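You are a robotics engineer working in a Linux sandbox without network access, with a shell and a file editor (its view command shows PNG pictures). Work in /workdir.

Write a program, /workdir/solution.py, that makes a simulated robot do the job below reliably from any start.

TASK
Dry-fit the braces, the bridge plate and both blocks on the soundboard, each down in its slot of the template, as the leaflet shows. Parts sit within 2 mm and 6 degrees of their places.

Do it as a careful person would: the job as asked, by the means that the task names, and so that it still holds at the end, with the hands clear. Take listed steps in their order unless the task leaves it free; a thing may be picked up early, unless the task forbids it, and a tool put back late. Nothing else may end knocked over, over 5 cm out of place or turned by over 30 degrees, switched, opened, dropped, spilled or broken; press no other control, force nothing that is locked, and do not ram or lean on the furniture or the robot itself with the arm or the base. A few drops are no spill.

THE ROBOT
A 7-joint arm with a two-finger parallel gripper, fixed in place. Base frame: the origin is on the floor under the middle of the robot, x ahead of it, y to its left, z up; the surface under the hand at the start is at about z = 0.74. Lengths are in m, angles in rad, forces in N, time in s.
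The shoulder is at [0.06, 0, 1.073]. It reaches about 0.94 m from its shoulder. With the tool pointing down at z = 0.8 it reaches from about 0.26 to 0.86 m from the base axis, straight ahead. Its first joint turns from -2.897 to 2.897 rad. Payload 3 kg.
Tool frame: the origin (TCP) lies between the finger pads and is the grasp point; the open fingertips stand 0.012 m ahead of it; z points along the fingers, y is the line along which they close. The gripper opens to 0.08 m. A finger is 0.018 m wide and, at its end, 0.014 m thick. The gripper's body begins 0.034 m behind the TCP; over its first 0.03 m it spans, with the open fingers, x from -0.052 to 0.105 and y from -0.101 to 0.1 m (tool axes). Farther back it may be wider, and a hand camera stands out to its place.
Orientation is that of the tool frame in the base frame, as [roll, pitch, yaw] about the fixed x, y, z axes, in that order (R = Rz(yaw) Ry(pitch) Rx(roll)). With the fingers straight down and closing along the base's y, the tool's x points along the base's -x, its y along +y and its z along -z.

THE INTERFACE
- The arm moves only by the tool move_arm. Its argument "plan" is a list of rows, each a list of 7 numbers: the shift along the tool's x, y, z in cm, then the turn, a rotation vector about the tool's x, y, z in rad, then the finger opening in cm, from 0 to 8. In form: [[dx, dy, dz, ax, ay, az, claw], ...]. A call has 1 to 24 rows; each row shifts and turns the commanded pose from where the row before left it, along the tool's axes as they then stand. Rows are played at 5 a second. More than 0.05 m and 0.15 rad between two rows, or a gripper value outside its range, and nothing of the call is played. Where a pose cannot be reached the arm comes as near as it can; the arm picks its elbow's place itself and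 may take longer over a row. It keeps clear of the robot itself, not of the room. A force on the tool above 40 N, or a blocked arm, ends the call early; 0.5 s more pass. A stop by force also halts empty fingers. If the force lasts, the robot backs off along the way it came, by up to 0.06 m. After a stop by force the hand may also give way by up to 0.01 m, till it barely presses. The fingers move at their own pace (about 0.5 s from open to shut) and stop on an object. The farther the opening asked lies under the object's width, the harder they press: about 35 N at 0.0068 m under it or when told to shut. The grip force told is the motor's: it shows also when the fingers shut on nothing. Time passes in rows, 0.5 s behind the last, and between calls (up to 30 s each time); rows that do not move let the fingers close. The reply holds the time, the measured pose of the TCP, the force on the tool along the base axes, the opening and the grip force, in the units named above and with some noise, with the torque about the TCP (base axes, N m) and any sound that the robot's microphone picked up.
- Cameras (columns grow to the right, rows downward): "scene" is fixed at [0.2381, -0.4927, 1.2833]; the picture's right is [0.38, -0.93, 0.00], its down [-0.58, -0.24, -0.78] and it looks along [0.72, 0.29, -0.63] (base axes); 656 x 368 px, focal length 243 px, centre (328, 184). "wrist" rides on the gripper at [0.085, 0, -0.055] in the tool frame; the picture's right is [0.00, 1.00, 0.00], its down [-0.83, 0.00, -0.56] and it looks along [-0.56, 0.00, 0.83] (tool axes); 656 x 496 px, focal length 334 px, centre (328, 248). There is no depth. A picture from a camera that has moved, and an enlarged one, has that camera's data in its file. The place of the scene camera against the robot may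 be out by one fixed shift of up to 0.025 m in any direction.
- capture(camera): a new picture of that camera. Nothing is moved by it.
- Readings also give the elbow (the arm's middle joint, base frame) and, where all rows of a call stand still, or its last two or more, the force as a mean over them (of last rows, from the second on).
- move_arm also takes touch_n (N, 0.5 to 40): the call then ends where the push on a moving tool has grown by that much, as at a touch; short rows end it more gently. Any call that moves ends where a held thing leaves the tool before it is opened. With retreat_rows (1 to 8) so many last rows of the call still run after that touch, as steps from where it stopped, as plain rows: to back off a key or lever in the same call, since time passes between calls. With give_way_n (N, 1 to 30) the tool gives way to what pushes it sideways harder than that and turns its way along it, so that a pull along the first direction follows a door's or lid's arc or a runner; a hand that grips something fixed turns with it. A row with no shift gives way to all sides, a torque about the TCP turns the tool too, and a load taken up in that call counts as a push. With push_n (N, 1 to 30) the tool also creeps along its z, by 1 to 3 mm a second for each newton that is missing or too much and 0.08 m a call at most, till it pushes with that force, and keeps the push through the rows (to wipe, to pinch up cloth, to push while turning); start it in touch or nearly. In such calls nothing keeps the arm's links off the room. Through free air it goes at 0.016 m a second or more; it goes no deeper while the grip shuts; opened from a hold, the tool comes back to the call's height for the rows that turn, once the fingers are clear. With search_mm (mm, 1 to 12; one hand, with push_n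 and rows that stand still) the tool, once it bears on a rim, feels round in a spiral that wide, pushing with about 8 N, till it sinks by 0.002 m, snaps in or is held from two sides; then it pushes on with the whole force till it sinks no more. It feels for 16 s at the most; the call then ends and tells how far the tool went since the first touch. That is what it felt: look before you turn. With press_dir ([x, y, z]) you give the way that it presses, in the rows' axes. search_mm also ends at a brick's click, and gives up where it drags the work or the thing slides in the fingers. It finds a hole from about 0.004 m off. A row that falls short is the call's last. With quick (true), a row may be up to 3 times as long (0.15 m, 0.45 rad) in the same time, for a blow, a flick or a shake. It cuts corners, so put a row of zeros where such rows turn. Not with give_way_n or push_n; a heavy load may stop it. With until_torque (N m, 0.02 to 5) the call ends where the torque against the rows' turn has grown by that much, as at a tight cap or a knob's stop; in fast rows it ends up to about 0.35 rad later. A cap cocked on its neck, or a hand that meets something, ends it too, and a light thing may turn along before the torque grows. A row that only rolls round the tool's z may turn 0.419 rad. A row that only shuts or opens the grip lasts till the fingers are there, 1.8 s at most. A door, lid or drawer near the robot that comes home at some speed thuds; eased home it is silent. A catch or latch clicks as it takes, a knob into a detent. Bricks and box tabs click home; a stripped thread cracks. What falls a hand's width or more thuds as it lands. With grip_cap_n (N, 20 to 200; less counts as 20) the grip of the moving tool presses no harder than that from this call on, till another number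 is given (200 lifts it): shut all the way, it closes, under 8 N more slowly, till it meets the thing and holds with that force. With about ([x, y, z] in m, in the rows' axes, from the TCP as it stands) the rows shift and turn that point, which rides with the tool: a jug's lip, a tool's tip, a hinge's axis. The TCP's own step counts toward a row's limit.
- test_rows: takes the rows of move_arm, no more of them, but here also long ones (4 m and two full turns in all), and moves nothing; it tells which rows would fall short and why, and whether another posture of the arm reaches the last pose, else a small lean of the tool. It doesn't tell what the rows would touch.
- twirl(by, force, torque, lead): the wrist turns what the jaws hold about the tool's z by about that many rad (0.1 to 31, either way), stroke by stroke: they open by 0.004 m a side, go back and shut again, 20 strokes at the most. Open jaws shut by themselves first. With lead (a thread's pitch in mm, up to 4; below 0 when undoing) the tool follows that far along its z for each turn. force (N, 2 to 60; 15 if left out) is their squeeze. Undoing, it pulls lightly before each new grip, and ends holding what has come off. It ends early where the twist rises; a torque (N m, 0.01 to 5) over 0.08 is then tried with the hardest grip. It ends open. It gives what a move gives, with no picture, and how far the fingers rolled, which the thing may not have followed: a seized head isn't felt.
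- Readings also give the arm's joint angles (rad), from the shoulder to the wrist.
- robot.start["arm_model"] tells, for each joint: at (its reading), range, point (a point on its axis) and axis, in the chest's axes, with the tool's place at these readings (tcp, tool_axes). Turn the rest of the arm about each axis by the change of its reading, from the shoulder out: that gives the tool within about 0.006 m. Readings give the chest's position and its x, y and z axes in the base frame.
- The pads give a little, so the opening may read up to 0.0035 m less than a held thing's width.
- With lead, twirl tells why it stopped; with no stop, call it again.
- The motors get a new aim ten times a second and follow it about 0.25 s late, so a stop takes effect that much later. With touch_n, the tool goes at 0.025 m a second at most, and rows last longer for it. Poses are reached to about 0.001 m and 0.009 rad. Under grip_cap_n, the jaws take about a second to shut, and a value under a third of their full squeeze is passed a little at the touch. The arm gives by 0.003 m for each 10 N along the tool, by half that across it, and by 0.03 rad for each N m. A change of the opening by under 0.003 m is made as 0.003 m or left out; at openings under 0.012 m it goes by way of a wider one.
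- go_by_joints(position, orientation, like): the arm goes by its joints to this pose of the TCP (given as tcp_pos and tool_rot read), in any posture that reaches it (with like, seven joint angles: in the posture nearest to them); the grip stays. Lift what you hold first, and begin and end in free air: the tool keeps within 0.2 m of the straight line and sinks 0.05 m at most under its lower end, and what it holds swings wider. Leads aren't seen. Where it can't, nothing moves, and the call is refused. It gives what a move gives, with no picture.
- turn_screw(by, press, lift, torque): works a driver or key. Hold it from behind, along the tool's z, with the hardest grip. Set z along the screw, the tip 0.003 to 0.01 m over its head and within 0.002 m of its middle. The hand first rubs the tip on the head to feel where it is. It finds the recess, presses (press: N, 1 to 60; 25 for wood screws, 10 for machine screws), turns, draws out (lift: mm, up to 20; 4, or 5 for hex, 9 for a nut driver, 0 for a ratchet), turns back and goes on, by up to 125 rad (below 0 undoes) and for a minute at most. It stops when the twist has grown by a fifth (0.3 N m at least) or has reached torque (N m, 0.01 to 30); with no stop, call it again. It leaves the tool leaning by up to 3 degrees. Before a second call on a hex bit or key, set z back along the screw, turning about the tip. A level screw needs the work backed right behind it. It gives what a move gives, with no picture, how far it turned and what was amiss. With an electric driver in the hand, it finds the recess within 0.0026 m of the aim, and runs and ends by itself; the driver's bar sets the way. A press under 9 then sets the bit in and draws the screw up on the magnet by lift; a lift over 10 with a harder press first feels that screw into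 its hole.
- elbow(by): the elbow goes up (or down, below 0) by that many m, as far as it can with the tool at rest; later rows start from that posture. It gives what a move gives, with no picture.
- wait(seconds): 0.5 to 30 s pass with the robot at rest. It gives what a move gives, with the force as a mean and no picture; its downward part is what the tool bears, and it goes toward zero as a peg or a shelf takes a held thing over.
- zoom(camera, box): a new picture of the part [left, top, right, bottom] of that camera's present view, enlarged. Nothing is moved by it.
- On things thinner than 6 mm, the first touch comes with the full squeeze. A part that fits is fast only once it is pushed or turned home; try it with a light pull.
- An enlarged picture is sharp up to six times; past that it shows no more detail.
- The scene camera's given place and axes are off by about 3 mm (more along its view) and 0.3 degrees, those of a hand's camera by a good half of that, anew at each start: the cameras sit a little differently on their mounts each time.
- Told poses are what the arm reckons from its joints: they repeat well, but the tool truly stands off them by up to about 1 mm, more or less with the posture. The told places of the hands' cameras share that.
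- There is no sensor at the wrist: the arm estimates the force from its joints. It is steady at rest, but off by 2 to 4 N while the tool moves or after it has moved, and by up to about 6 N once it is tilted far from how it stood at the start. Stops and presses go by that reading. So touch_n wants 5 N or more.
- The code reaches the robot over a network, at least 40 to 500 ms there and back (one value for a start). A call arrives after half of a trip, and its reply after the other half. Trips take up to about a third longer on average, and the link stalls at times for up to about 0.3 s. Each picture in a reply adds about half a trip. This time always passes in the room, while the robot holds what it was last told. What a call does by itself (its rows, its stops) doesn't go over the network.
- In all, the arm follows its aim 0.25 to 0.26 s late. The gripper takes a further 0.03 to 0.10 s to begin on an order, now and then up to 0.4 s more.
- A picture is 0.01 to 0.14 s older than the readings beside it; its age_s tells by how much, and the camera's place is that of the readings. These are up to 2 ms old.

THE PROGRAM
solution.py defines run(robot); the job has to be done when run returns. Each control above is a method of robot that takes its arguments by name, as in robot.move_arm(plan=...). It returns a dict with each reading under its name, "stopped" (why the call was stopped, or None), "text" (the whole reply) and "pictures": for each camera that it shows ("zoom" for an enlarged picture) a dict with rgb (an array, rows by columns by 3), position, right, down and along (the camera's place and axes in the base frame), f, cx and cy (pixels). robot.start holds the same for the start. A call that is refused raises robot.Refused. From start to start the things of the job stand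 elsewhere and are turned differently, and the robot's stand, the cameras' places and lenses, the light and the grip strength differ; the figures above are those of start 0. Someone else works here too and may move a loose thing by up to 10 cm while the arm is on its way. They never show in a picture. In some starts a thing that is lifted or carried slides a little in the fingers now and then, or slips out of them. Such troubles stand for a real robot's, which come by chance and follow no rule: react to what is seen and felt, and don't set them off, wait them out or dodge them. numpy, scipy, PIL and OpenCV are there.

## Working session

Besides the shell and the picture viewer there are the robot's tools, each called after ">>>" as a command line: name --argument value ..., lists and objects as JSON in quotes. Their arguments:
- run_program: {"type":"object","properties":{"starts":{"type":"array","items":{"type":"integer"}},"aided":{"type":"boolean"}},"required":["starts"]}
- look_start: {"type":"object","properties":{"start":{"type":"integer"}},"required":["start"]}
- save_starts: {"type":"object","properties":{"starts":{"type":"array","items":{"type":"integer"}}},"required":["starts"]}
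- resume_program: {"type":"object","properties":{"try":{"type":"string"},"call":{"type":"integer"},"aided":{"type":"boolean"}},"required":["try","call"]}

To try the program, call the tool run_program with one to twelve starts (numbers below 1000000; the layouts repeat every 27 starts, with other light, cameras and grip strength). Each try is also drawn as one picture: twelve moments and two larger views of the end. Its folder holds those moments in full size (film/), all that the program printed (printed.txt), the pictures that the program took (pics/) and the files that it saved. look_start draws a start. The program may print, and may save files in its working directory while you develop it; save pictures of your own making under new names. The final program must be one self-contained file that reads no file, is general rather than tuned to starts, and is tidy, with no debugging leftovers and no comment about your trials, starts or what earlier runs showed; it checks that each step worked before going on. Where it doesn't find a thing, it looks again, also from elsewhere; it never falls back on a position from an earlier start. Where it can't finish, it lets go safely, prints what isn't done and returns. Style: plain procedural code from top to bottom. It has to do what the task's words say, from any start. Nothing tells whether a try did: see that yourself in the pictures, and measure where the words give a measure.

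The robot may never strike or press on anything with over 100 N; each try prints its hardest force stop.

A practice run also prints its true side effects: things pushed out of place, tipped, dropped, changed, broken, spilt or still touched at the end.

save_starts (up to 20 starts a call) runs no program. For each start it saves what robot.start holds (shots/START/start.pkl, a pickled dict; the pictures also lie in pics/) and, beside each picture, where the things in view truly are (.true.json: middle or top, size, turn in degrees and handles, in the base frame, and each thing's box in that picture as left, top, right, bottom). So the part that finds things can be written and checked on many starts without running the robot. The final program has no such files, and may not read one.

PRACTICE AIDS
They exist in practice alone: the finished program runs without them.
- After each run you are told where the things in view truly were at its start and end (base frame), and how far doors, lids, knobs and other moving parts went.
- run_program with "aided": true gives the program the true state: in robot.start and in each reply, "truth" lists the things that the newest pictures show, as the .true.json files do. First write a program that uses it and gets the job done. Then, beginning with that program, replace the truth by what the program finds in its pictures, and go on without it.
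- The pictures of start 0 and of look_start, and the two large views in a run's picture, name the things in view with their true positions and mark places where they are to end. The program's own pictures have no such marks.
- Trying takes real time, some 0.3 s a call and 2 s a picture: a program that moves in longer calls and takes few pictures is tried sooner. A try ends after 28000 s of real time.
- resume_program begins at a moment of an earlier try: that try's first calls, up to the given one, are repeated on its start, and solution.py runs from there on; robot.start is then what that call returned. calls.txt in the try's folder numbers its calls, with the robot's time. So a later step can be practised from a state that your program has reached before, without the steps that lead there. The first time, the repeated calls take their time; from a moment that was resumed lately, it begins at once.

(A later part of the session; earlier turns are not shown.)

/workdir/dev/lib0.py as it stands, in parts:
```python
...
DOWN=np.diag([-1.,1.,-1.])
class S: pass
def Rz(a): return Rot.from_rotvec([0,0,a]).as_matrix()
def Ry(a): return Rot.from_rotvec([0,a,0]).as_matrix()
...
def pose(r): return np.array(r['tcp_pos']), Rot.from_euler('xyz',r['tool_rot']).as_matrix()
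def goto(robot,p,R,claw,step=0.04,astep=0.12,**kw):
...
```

View /workdir/pics/a.png

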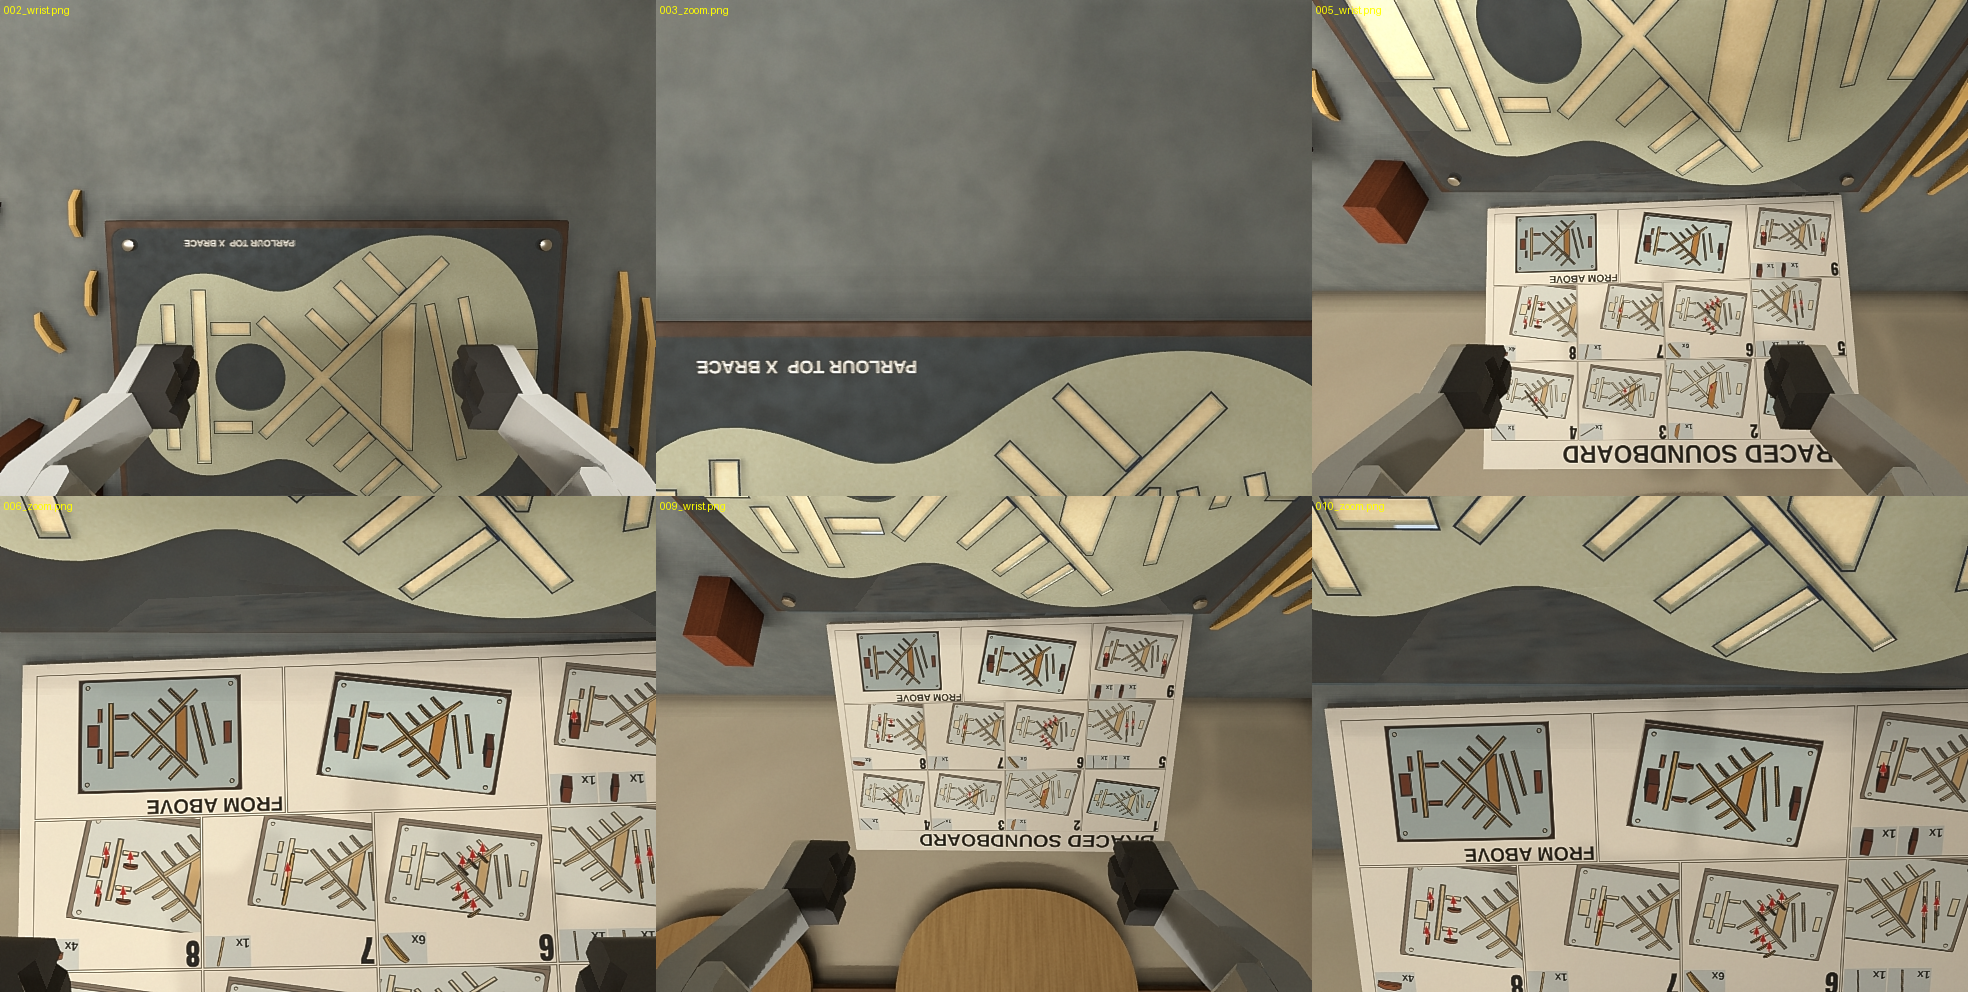

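View /workdir/pics/b.png

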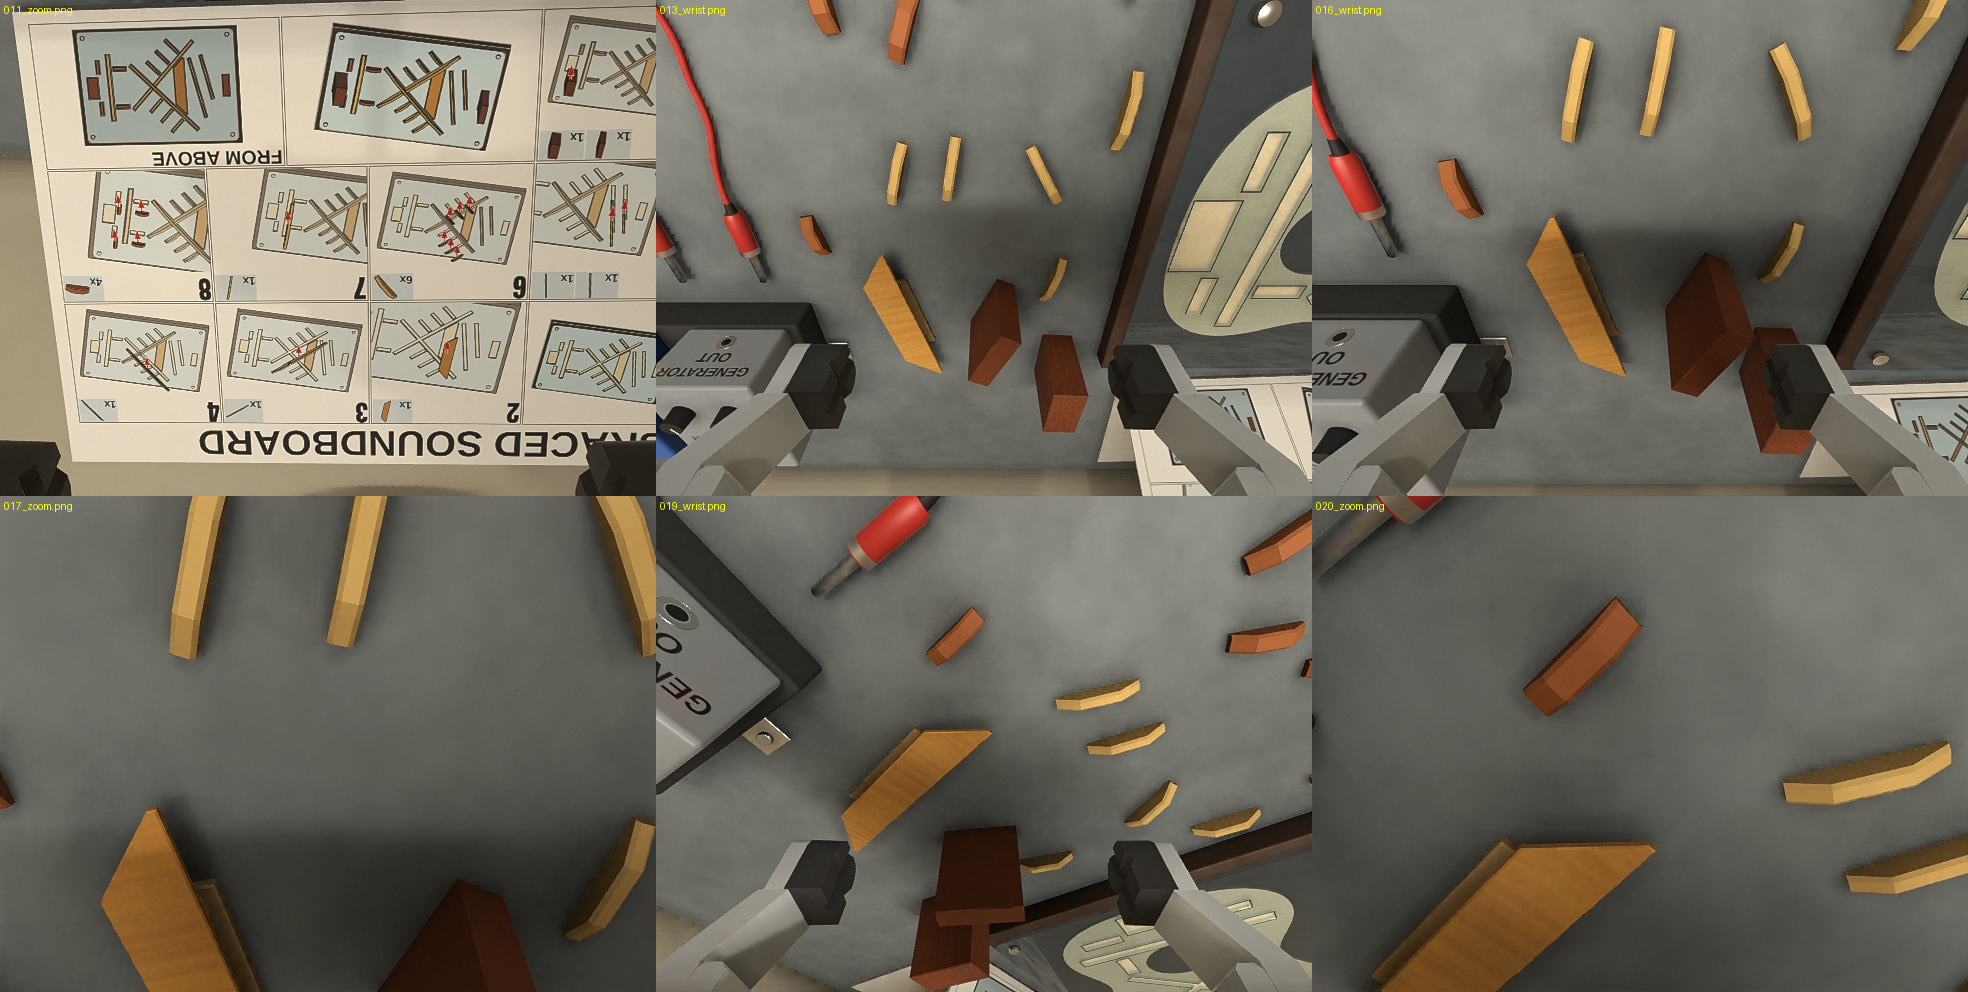

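View /workdir/pics/c.png

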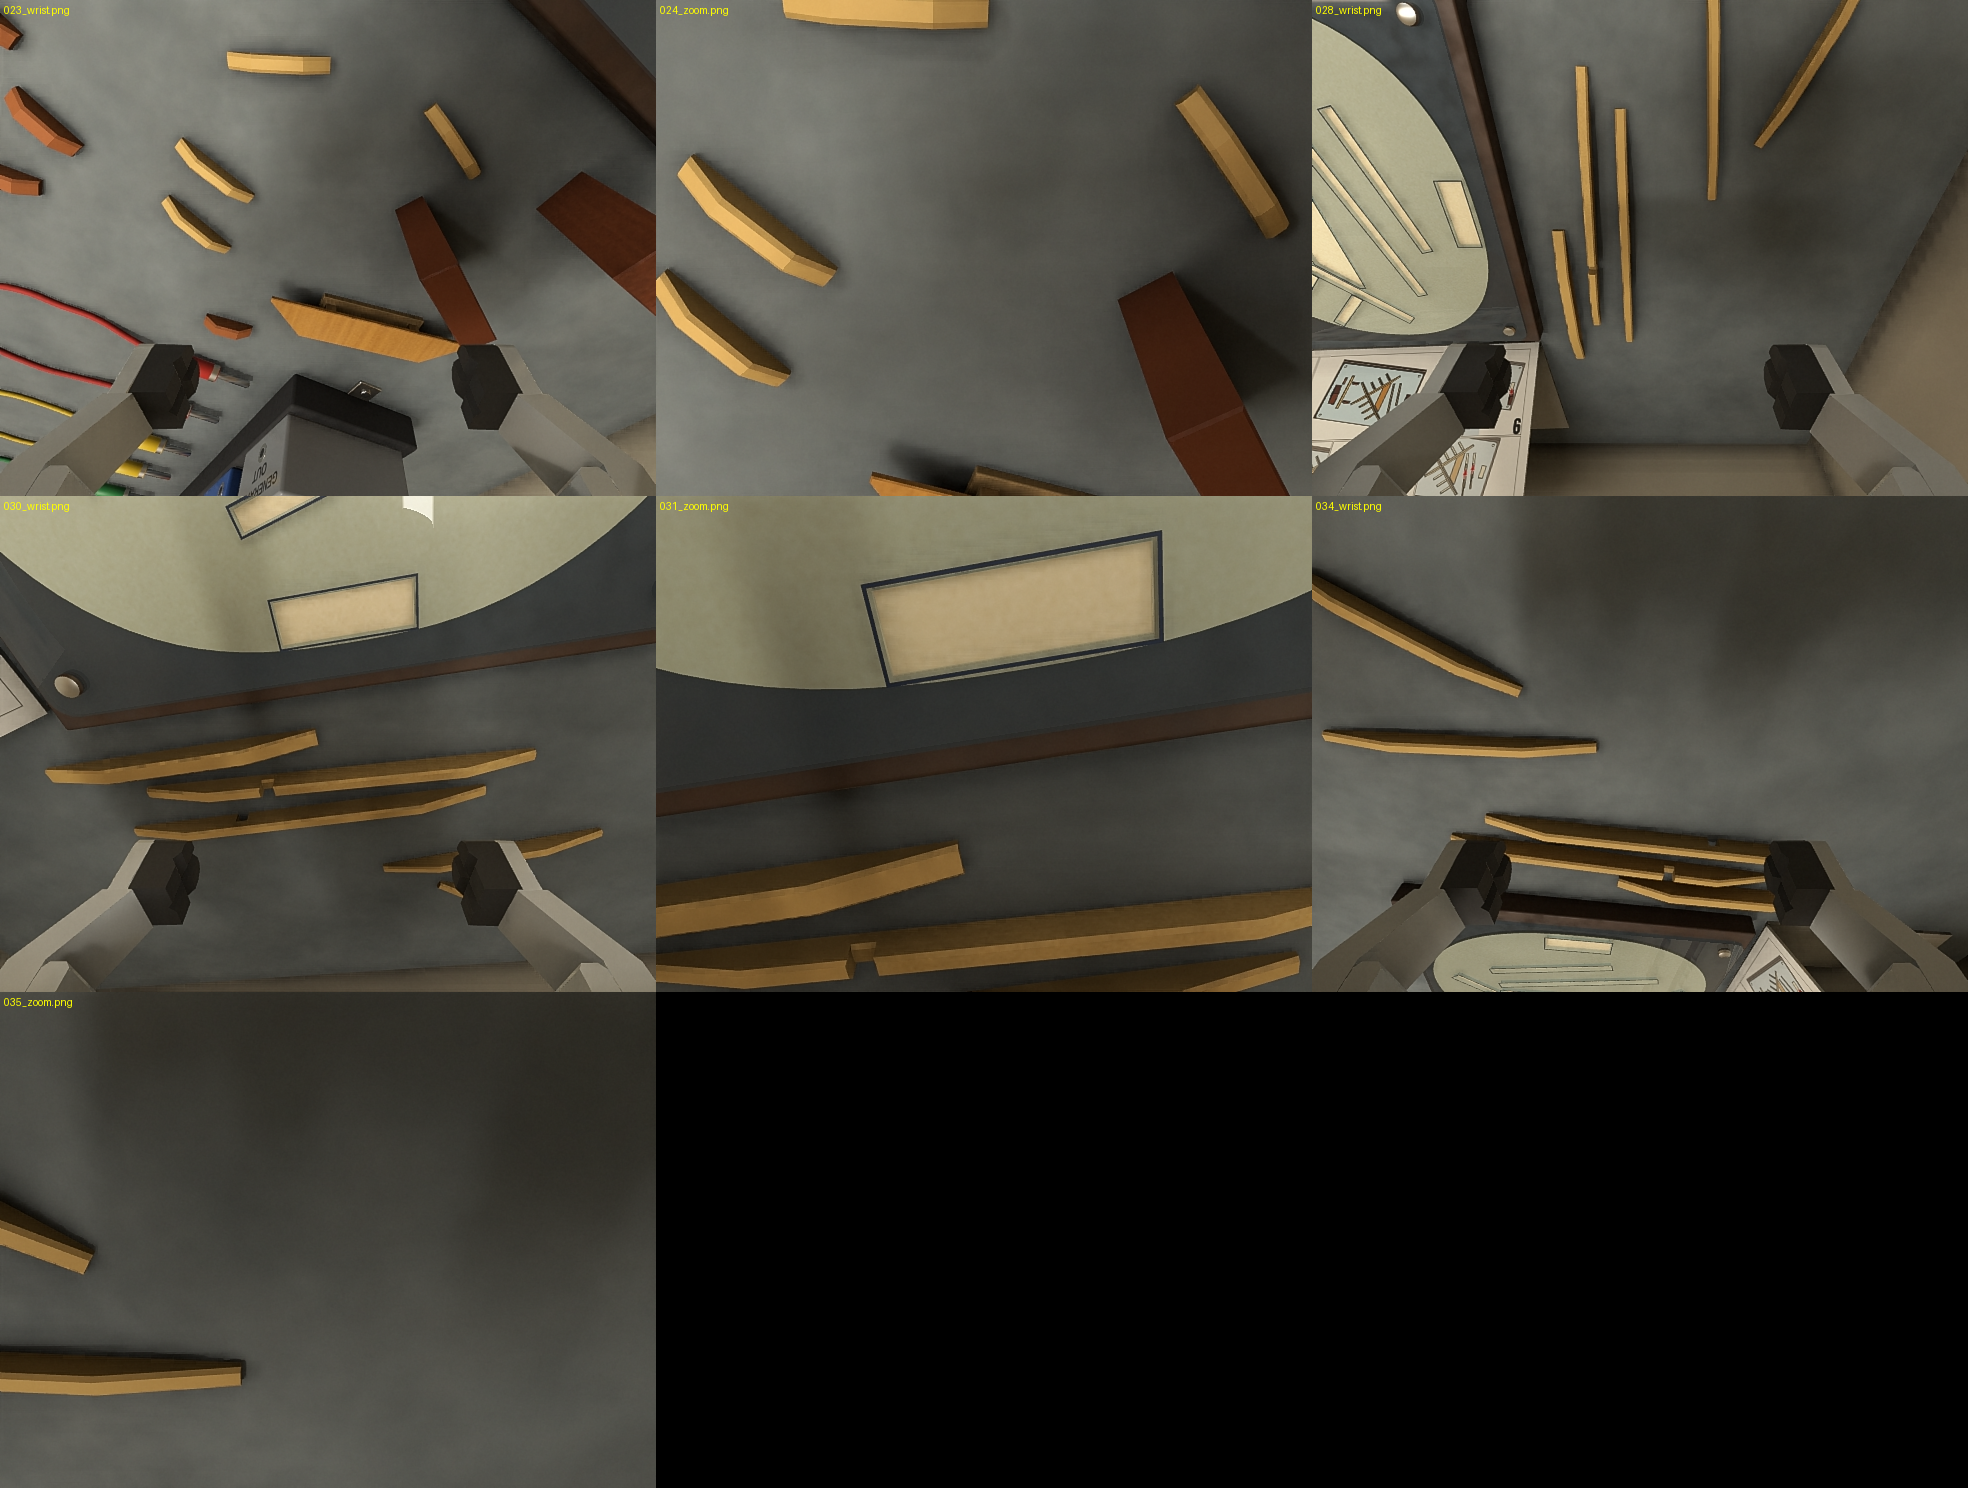

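```bash
cd /workdir; python3 -c "
import json,pickle,numpy as np,collections
sz=collections.defaultdict(set)
for s in range(27):
    T=json.load(open(f'shots/{s}/pics/000_scene.true.json'))['things']
    d=pickle.load(open(f'shots/{s}/start.pkl','rb'))
    c=collections.Counter(t['name'] for t in T)
    for t in T: sz[t['name']].add((tuple(t['size']),t['tilt'],tuple(t['foot_top_z'])))
    far=[(t['name'][:8],t['centre'][:2],t['yaw'],round(float(np.hypot(t['centre'][0]-.06,t['centre'][1])),2)) for t in T if np.hypot(t['centre'][0]-.06,t['centre'][1])>0.79]
    print(s,d['tcp_pos'],c['finger brace'],c['cedar brace'],len(T),far)
for k,v in sz.items(): print(k,v)
"
cat dev/lib0.py > solution.py; cat >> solution.py <<'EOF'
def cap(robot,boxes=()):
    r=robot.capture(camera='wrist')
    for b in boxes: robot.zoom(camera='wrist',box=b)
    return r
def run(robot):
    S.last=robot.start
    p,R=pose(S.last)
    goto(robot,[p[0],p[1],1.08],DOWN,0.08)
    r=goto(robot,[0.62,-0.03,1.1],Ry(0.3)@DOWN,0.08); r=cap(robot)
    r=goto(robot,[0.58,-0.38,1.08],Ry(0.25)@DOWN,0.08); r=cap(robot)
    r=goto(robot,[0.62,0.3,1.08],Ry(0.25)@DOWN,0.08); r=cap(robot)
EOF
sed -i "s/^    print('goto'.*$//" solution.py
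```

```text
0 [0.4922, -0.2223, 1.0503] 6 4 16 [('cedar br', [0.675, -0.554], 10.0, 0.83), ('neck blo', [0.823, -0.347], -93.0, 0.84)]
1 [0.4676, -0.0336, 0.9843] 6 4 16 [('short to', [0.771, 0.495], 32.0, 0.87)]
2 [0.4126, 0.3351, 1.079] 6 4 16 [('long ton', [0.814, 0.429], 9.0, 0.87), ('short to', [0.682, 0.508], -18.0, 0.8)]
3 [0.5427, -0.0315, 1.022] 6 4 16 [('short to', [0.772, 0.399], 21.0, 0.82)]
4 [0.4617, -0.1497, 1.0818] 6 4 16 [('cedar br', [0.726, -0.447], 6.0, 0.8), ('cedar br', [0.755, -0.545], -25.0, 0.88), ('neck blo', [0.822, -0.367], -119.0, 0.85)]
5 [0.3449, -0.3058, 1.0724] 6 4 16 []
6 [0.4004, 0.274, 0.997] 4 4 16 [('cedar br', [0.652, -0.536], -7.0, 0.8), ('neck blo', [0.782, -0.342], -77.0, 0.8), ('tail blo', [0.758, -0.419], -84.0, 0.81), ('bridge p', [0.775, -0.49], -86.0, 0.87)]
7 [0.5159, 0.0255, 1.0726] 6 4 16 [('cedar br', [0.754, -0.527], -11.0, 0.87), ('neck blo', [0.793, -0.354], -94.0, 0.81)]
8 [0.4655, -0.1352, 1.0058] 6 4 16 [('neck blo', [0.814, -0.332], -79.0, 0.82)]
9 [0.4266, -0.2306, 1.074] 6 4 16 [('long ton', [0.788, 0.342], -2.0, 0.8), ('cedar br', [0.704, -0.552], 33.0, 0.85), ('neck blo', [0.777, -0.344], -106.0, 0.8), ('tail blo', [0.78, -0.408], -88.0, 0.83)]
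10 [0.4803, 0.1651, 0.9894] 6 4 16 [('finger b', [0.776, -0.348], -8.0, 0.8), ('cedar br', [0.761, -0.387], 32.0, 0.8), ('cedar br', [0.638, -0.544], 32.0, 0.79), ('neck blo', [0.87, -0.334], -86.0, 0.88)]
11 [0.496, -0.1314, 1.0276] 6 4 16 [('cedar br', [0.697, -0.536], -12.0, 0.83), ('neck blo', [0.787, -0.362], -73.0, 0.81)]
12 [0.4787, 0.1448, 0.9852] 6 4 16 [('neck blo', [0.777, -0.361], -95.0, 0.8)]
13 [0.5114, 0.1986, 1.0418] 2 2 12 [('neck blo', [0.77, -0.347], -114.0, 0.79), ('tail blo', [0.791, -0.415], -77.0, 0.84), ('bridge p', [0.802, -0.479], -80.0, 0.88)]
14 [0.4561, -0.2569, 1.0452] 6 4 16 [('cedar br', [0.654, -0.55], 11.0, 0.81), ('neck blo', [0.775, -0.341], -74.0, 0.79)]
15 [0.4539, 0.1803, 1.0509] 6 4 16 [('cedar br', [0.724, -0.451], -15.0, 0.8), ('neck blo', [0.812, -0.354], -59.0, 0.83)]
16 [0.4447, -0.0624, 1.062] 6 4 16 [('neck blo', [0.806, -0.354], -103.0, 0.83)]
17 [0.5506, 0.0342, 1.0599] 6 4 16 [('finger b', [0.729, -0.439], 3.0, 0.8), ('cedar br', [0.693, -0.541], -23.0, 0.83), ('neck blo', [0.825, -0.353], -105.0, 0.84)]
18 [0.4627, 0.2256, 1.0001] 6 4 16 [('neck blo', [0.845, -0.36], -102.0, 0.86)]
19 [0.4653, 0.0595, 1.0538] 5 2 15 [('short to', [0.747, 0.407], 3.0, 0.8), ('neck blo', [0.841, -0.34], -102.0, 0.85), ('tail blo', [0.842, -0.403], -122.0, 0.88), ('bridge p', [0.762, -0.476], -103.0, 0.85)]
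20 [0.3793, -0.3025, 1.0683] 6 4 16 [('cedar br', [0.754, -0.505], 0.0, 0.86), ('neck blo', [0.793, -0.347], -80.0, 0.81)]
21 [0.4288, 0.1693, 1.0541] 6 4 16 [('short to', [0.671, 0.517], -29.0, 0.8)]
22 [0.4051, 0.2666, 1.0846] 6 4 16 [('neck blo', [0.844, -0.332], -64.0, 0.85)]
23 [0.5293, -0.0045, 1.0627] 6 4 16 []
24 [0.4012, 0.0902, 0.995] 6 4 16 [('cedar br', [0.755, -0.387], 32.0, 0.8), ('neck blo', [0.864, -0.324], -101.0, 0.87)]
25 [0.4297, 0.038, 1.0853] 6 4 16 [('finger b', [0.747, -0.416], -29.0, 0.8)]
26 [0.3844, -0.2958, 1.0447] 6 4 16 [('neck blo', [0.822, -0.367], -60.0, 0.85)]
lower cross brace {((0.255, 0.008, 0.015), 0, (0.74, 0.755))}
upper cross brace {((0.255, 0.008, 0.015), 0, (0.74, 0.755))}
transverse bar {((0.18, 0.011, 0.015), 0, (0.74, 0.755))}
long tone bar {((0.165, 0.007, 0.013), 0, (0.74, 0.753))}
short tone bar {((0.12, 0.007, 0.013), 0, (0.74, 0.753))}
finger brace {((0.048, 0.007, 0.012), 0, (0.74, 0.752))}
cedar brace {((0.036, 0.01, 0.011), 0, (0.74, 0.751))}
neck block {((0.03, 0.058, 0.068), 0, (0.74, 0.808))}
tail block {((0.018, 0.058, 0.068), 0, (0.74, 0.808))}
bridge plate {((0.03, 0.152, 0.003), 0, (0.753, 0.756))}
```

>>> run_program --starts '[1]' --aided true

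```text
start 1: the program ran to its end; ended at 13 s after 7 calls; force stops 0; side effects: none; picture: runs/006_start1/film.png
truly, at the start (base frame, m): lower cross brace middle [0.714, 0.295, 0.748], turned 4.0 degrees; upper cross brace middle [0.743, 0.351, 0.747], turned 0.0 degrees; transverse bar middle [0.656, 0.399, 0.747], turned 0.0 degrees; long tone bar middle [0.678, 0.431, 0.746], turned 2.0 degrees; short tone bar middle [0.771, 0.495, 0.746], turned 32.0 degrees; finger brace middle [0.461, -0.182, 0.746], turned -29.0 degrees; finger brace middle [0.531, -0.242, 0.746], turned 20.0 degrees; finger brace middle [0.457, -0.241, 0.746], turned 0.0 degrees; finger brace middle [0.664, -0.251, 0.746], turned 17.0 degrees; finger brace middle [0.476, -0.331, 0.746], turned -19.0 degrees; finger brace middle [0.57, -0.283, 0.746], turned -20.0 degrees; cedar brace middle [0.57, -0.358, 0.745], turned 2.0 degrees; cedar brace middle [0.657, -0.362, 0.745], turned -1.0 degrees; cedar brace middle [0.515, -0.402, 0.745], turned 34.0 degrees; cedar brace middle [0.715, -0.304, 0.745], turned -16.0 degrees; neck block middle [0.753, -0.245, 0.774], turned -95.0 degrees
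truly, at the end (base frame, m): lower cross brace middle [0.714, 0.295, 0.748], turned 4.0 degrees; upper cross brace middle [0.743, 0.351, 0.747], turned 0.0 degrees; transverse bar middle [0.656, 0.399, 0.747], turned 0.0 degrees; long tone bar middle [0.678, 0.431, 0.746], turned 2.0 degrees; short tone bar middle [0.771, 0.495, 0.746], turned 32.0 degrees; finger brace middle [0.461, -0.182, 0.746], turned -29.0 degrees; finger brace middle [0.531, -0.242, 0.746], turned 20.0 degrees; finger brace middle [0.457, -0.241, 0.746], turned 0.0 degrees; finger brace middle [0.664, -0.251, 0.746], turned 17.0 degrees; finger brace middle [0.476, -0.331, 0.746], turned -19.0 degrees; finger brace middle [0.57, -0.283, 0.746], turned -20.0 degrees; cedar brace middle [0.57, -0.358, 0.745], turned 2.0 degrees; cedar brace middle [0.657, -0.362, 0.745], turned -1.0 degrees; cedar brace middle [0.515, -0.402, 0.745], turned 34.0 degrees; cedar brace middle [0.715, -0.304, 0.745], turned -16.0 degrees; neck block middle [0.753, -0.245, 0.774], turned -95.0 degrees
```

```bash
cd /workdir; cat > dev/util.py <<'EOF'
import numpy as np, cv2, json, pickle
from PIL import Image
def load(path):
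    d=json.load(open(path.replace('.png','.json')))
    for k in ('position','right','down','along'): d[k]=np.array(d[k],float)
    d['rgb']=np.array(Image.open(path).convert('RGB'))
    return d
def proj(pic,P):
    D=np.asarray(P)-pic['position']
    z=D@pic['along']
    return np.stack([pic['cx']+pic['f']*(D@pic['right'])/z,pic['cy']+pic['f']*(D@pic['down'])/z],-1)
def rectify(pic,z,x0,x1,y0,y1,res):
    xs=np.arange(x1,x0,-res);ys=np.arange(y1,y0,-res)
    X,Y=np.meshgrid(xs,ys,indexing='ij')
    uv=proj(pic,np.stack([X,Y,np.full_like(X,z)],-1)).astype(np.float32)-0.5
    return cv2.remap(pic['rgb'],uv[...,0],uv[...,1],cv2.INTER_CUBIC)
EOF
cd dev; python3 -c "
from util import *
ims=[]
for s in range(27):
    p=load(f'../shots/{s}/pics/000_wrist.png')
    im=rectify(p,0.76,0.40,0.92,-0.60,0.55,0.0018)
    cv2.putText(im,str(s),(5,20),0,0.7,(255,255,0),2)
    ims.append(im)
Image.fromarray(np.vstack([np.hstack(ims[i:i+3]) for i in range(0,15,3)])).save('../pics/a.png')
Image.fromarray(np.vstack([np.hstack(ims[i:i+3]) for i in range(15,27,3)])).save('../pics/b.png')
"
```

```text
(no output)
```

View /workdir/pics/a.png

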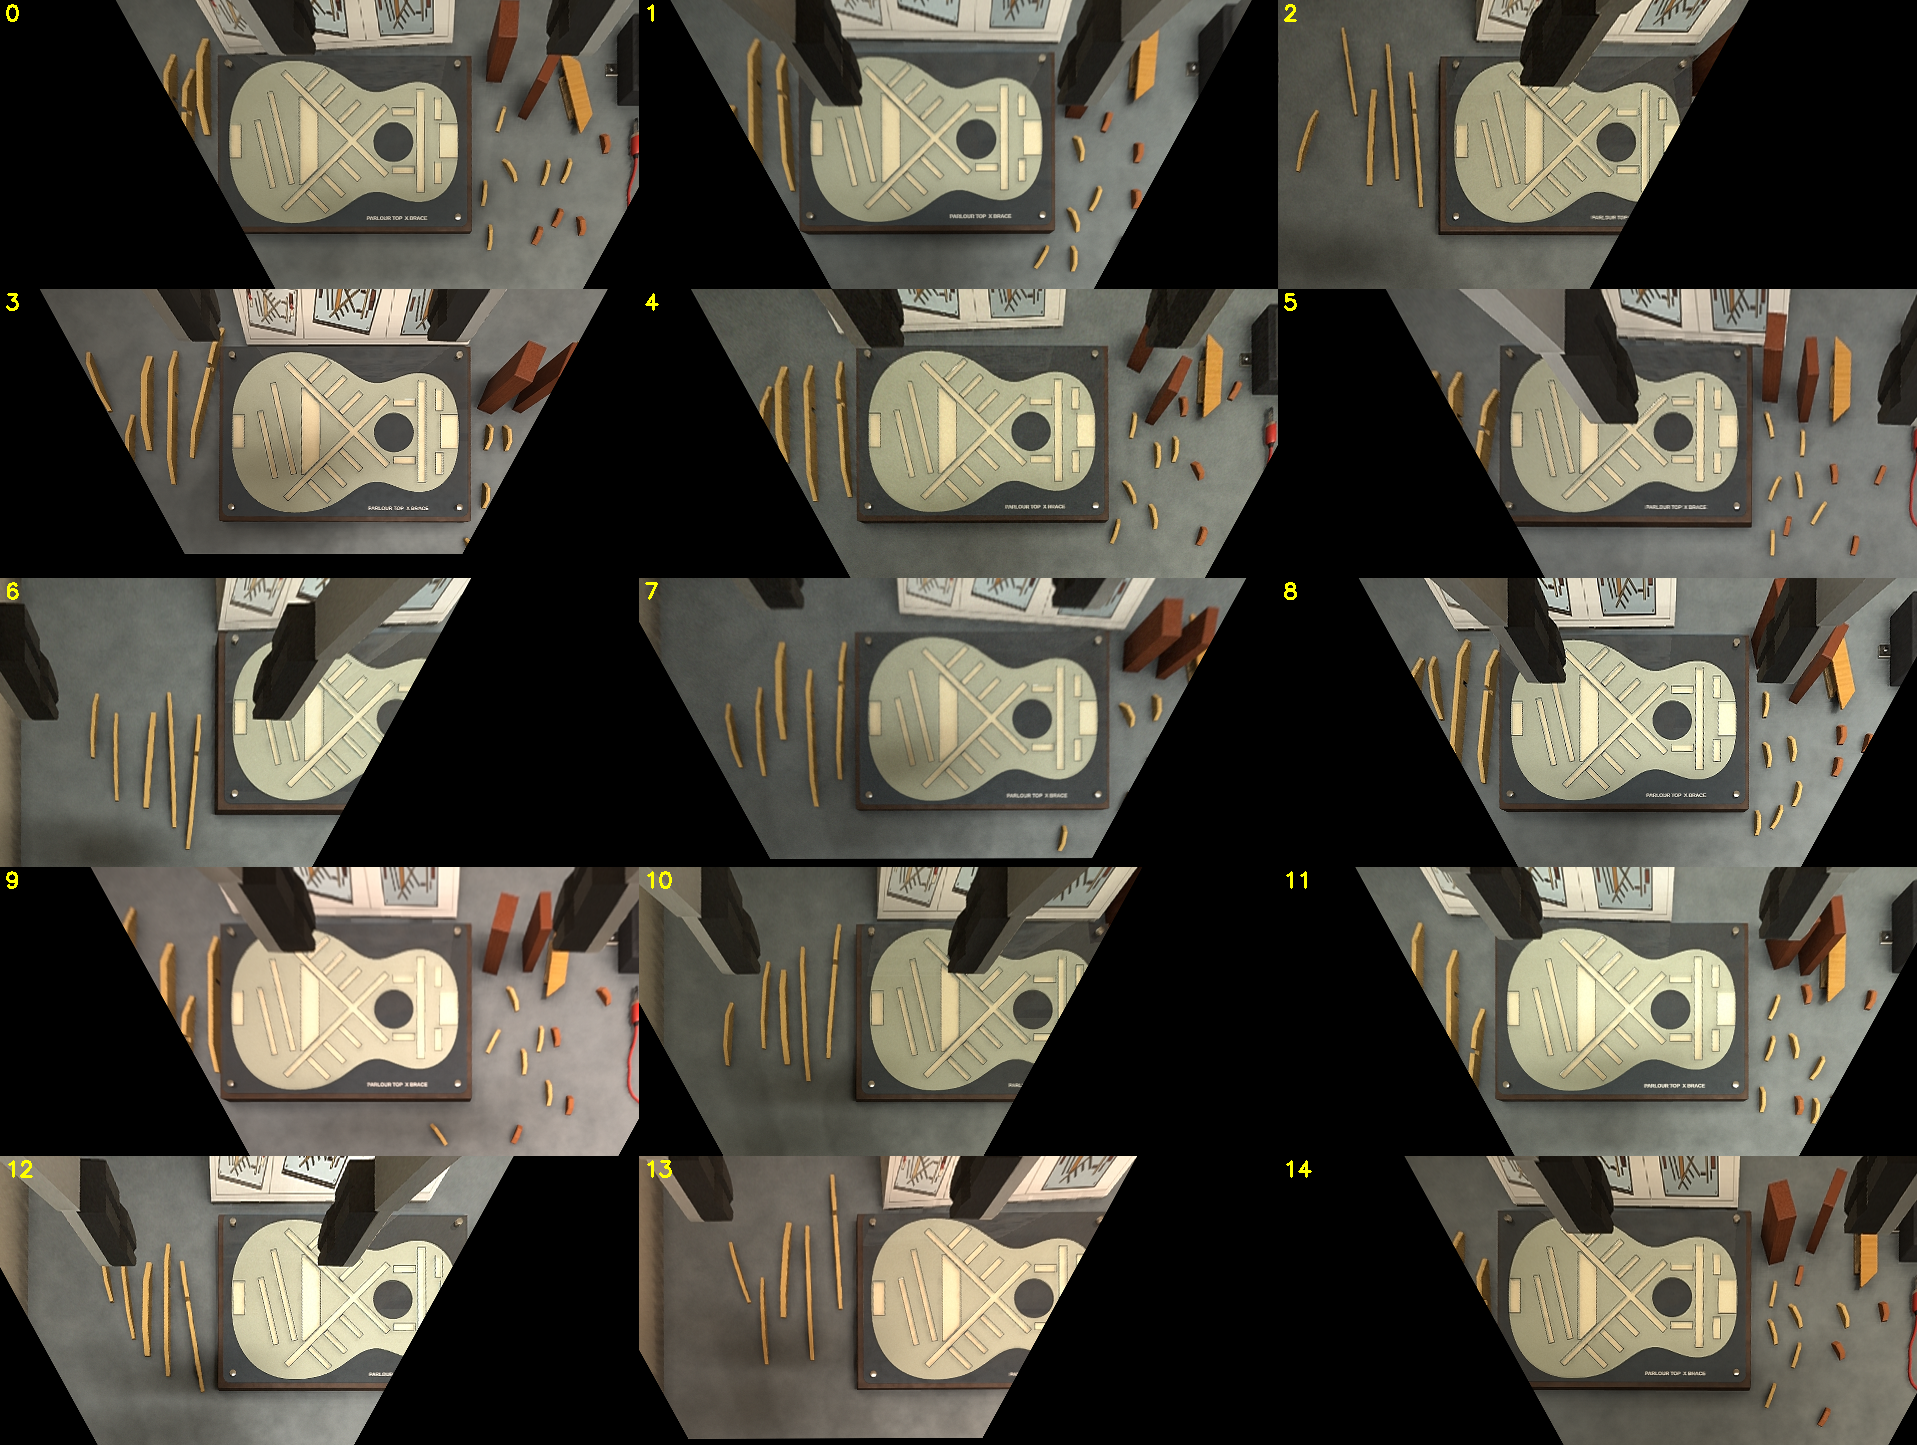

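View /workdir/pics/b.png

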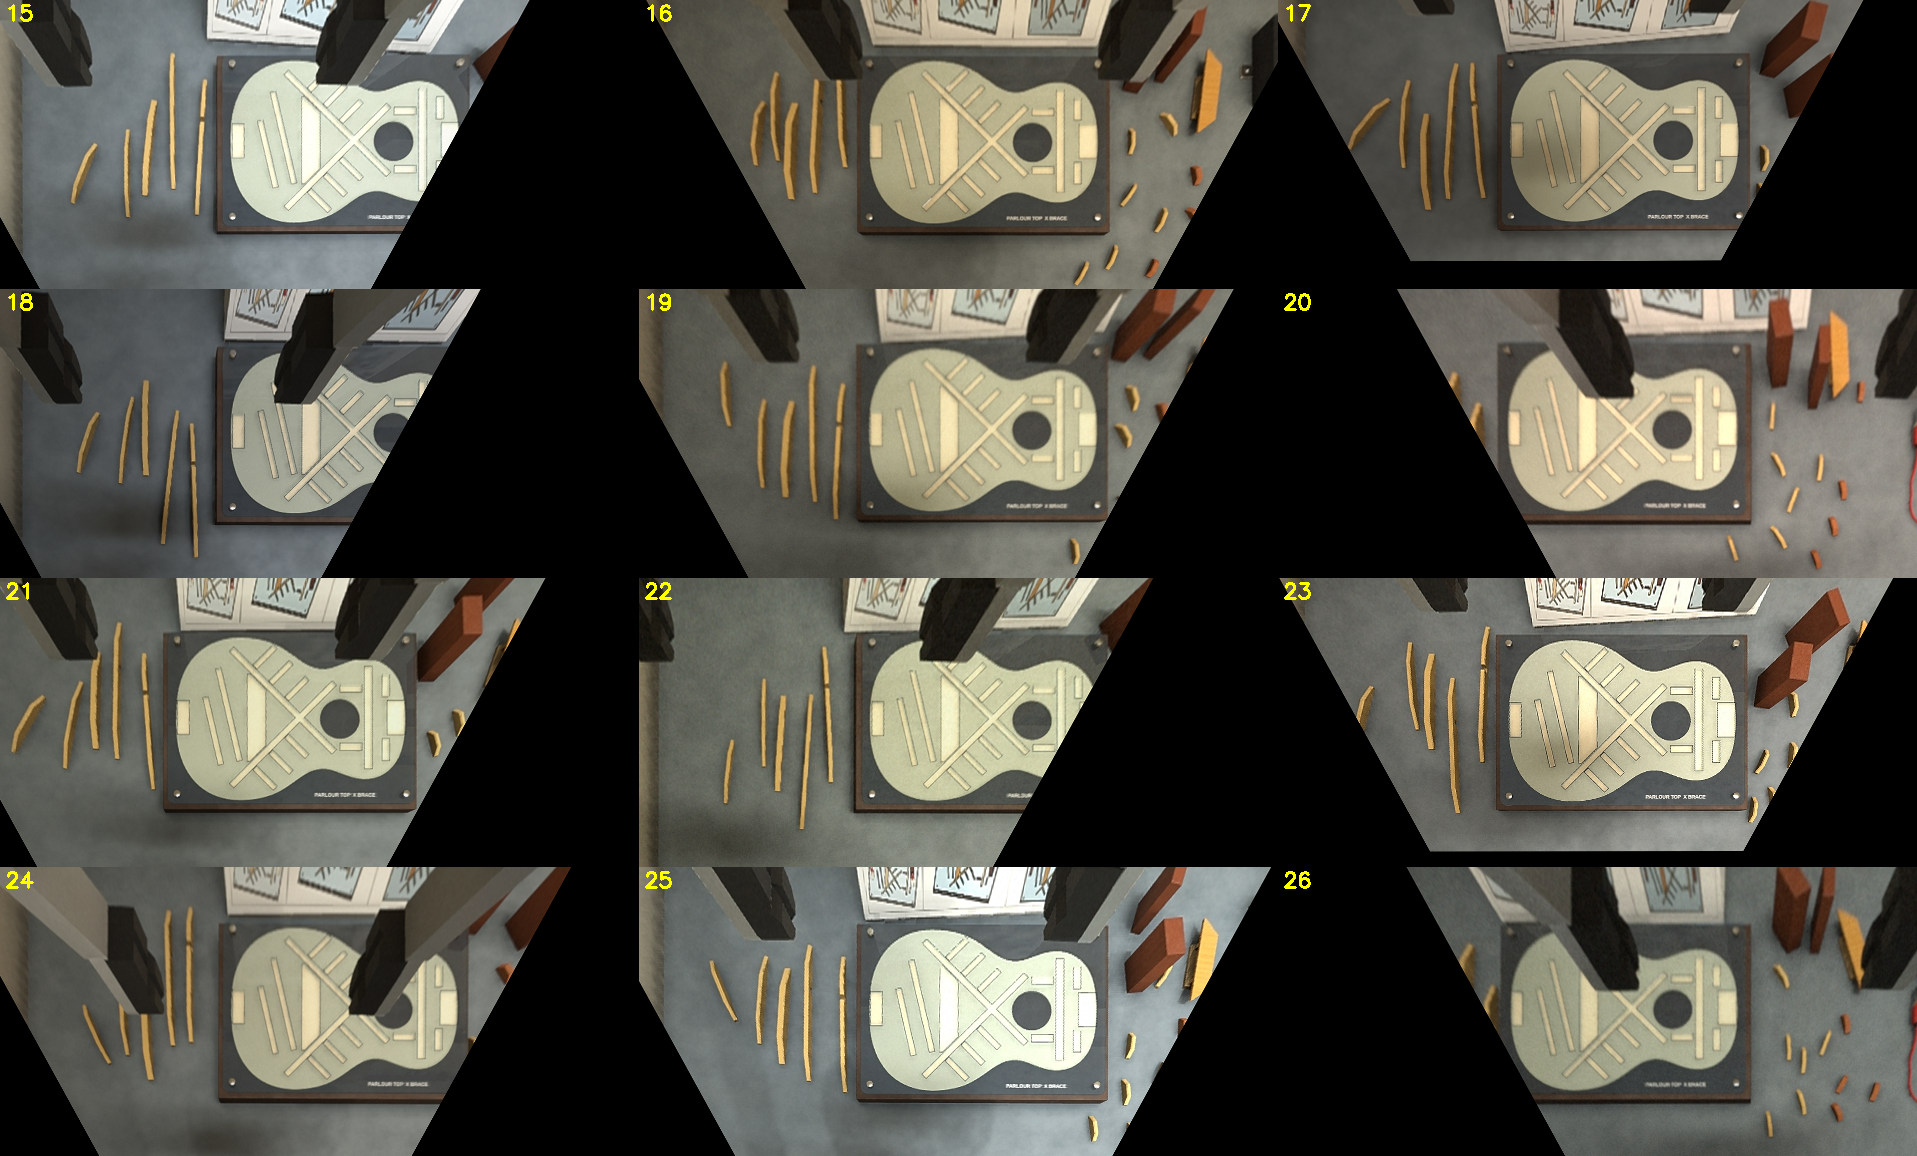

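```bash
cd /workdir; cat dev/lib0.py > solution.py; cat >> solution.py <<'EOF'
def cap(robot,boxes=()):
    r=robot.capture(camera='wrist')
    for b in boxes: robot.zoom(camera='wrist',box=b)
    return r
def campose(c,R):
    return np.array(c)-R@np.array([0.085,0,-0.055])
def zoomat(robot,P,k):
    p,R=pose(S.last)
    c=p+R@np.array([0.085,0,-0.055]); d=R.T@(np.array(P)-c)
    z=d@[-0.562,0,0.827]; u=328+334.4*d[1]/z; v=248+334.4*(d@[-0.827,0,-0.562])/z
    u=np.clip(u,328/k,656-328/k); v=np.clip(v,248/k,496-248/k)
    return robot.zoom(camera='wrist',box=[int(u-328/k),int(v-248/k),int(u+328/k),int(v+248/k)])
def run(robot):
    S.last=robot.start
    # top-down tiles of the template
    R=Ry(0.45)@DOWN
    for y in (-0.2,-0.07,0.06):
        goto(robot,campose([0.66,y,1.02],R),R,0.08)
        robot.wait(seconds=0.5)
        cap(robot)
    R=Ry(0.3)@DOWN
    for x,y in ((0.62,-0.2),(0.62,-0.07),(0.62,0.06),(0.72,0.06),(0.72,-0.07),(0.72,-0.2)):
        goto(robot,campose([x,y,0.93],R),R,0.08)
        robot.wait(seconds=0.5)
        cap(robot)
    goto(robot,[0.62,-0.25,0.80],DOWN,0.08)
    cap(robot); zoomat(robot,[0.605,-0.24,0.76],4); zoomat(robot,[0.665,-0.255,0.76],4)
    goto(robot,[0.62,-0.25,0.80],DOWN,0.0)
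    cap(robot,[[246,300,410,424]])
    robot.zoom(camera='scene',box=[240,130,400,220])
    goto(robot,[0.58,-0.24,0.785],DOWN,0.0)
    r=goto(robot,[0.58,-0.24,0.755],DOWN,0.0,step=0.002,touch_n=5); print(r['text'])
    r=robot.wait(seconds=0.5); print(r['text']); S.last=r
    cap(robot)
    goto(robot,[0.58,-0.24,0.80],DOWN,0.0)
    goto(robot,[0.665,-0.255,0.80],DOWN,0.0)
    goto(robot,[0.665,-0.255,0.785],DOWN,0.0)
    r=goto(robot,[0.665,-0.255,0.755],DOWN,0.0,step=0.002,touch_n=5); print(r['text'])
    r=robot.wait(seconds=0.5); print(r['text']); S.last=r
    cap(robot)
    goto(robot,[0.665,-0.255,0.80],DOWN,0.0)
    goto(robot,[0.45,-0.1,0.80],DOWN,0.0)
    goto(robot,[0.45,-0.1,0.765],DOWN,0.0)
    r=goto(robot,[0.45,-0.1,0.74],DOWN,0.0,step=0.002,touch_n=5); print(r['text'])
    r=robot.wait(seconds=0.5); print(r['text']); S.last=r
    goto(robot,[0.45,-0.1,0.85],DOWN,0.08)
    goto(robot,[0.45,-0.33,1.0],DOWN,0.08)
    robot.capture(camera='scene')
    goto(robot,[0.45,-0.33,1.0],Rz(1.2)@DOWN,0.08)
    robot.capture(camera='scene')
    goto(robot,[0.45,-0.33,1.0],Rz(-1.0)@DOWN,0.08)
    robot.capture(camera='scene')
EOF
sed -i "s/^    print('goto'.*$//" solution.py
```

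```text
(no output)
```

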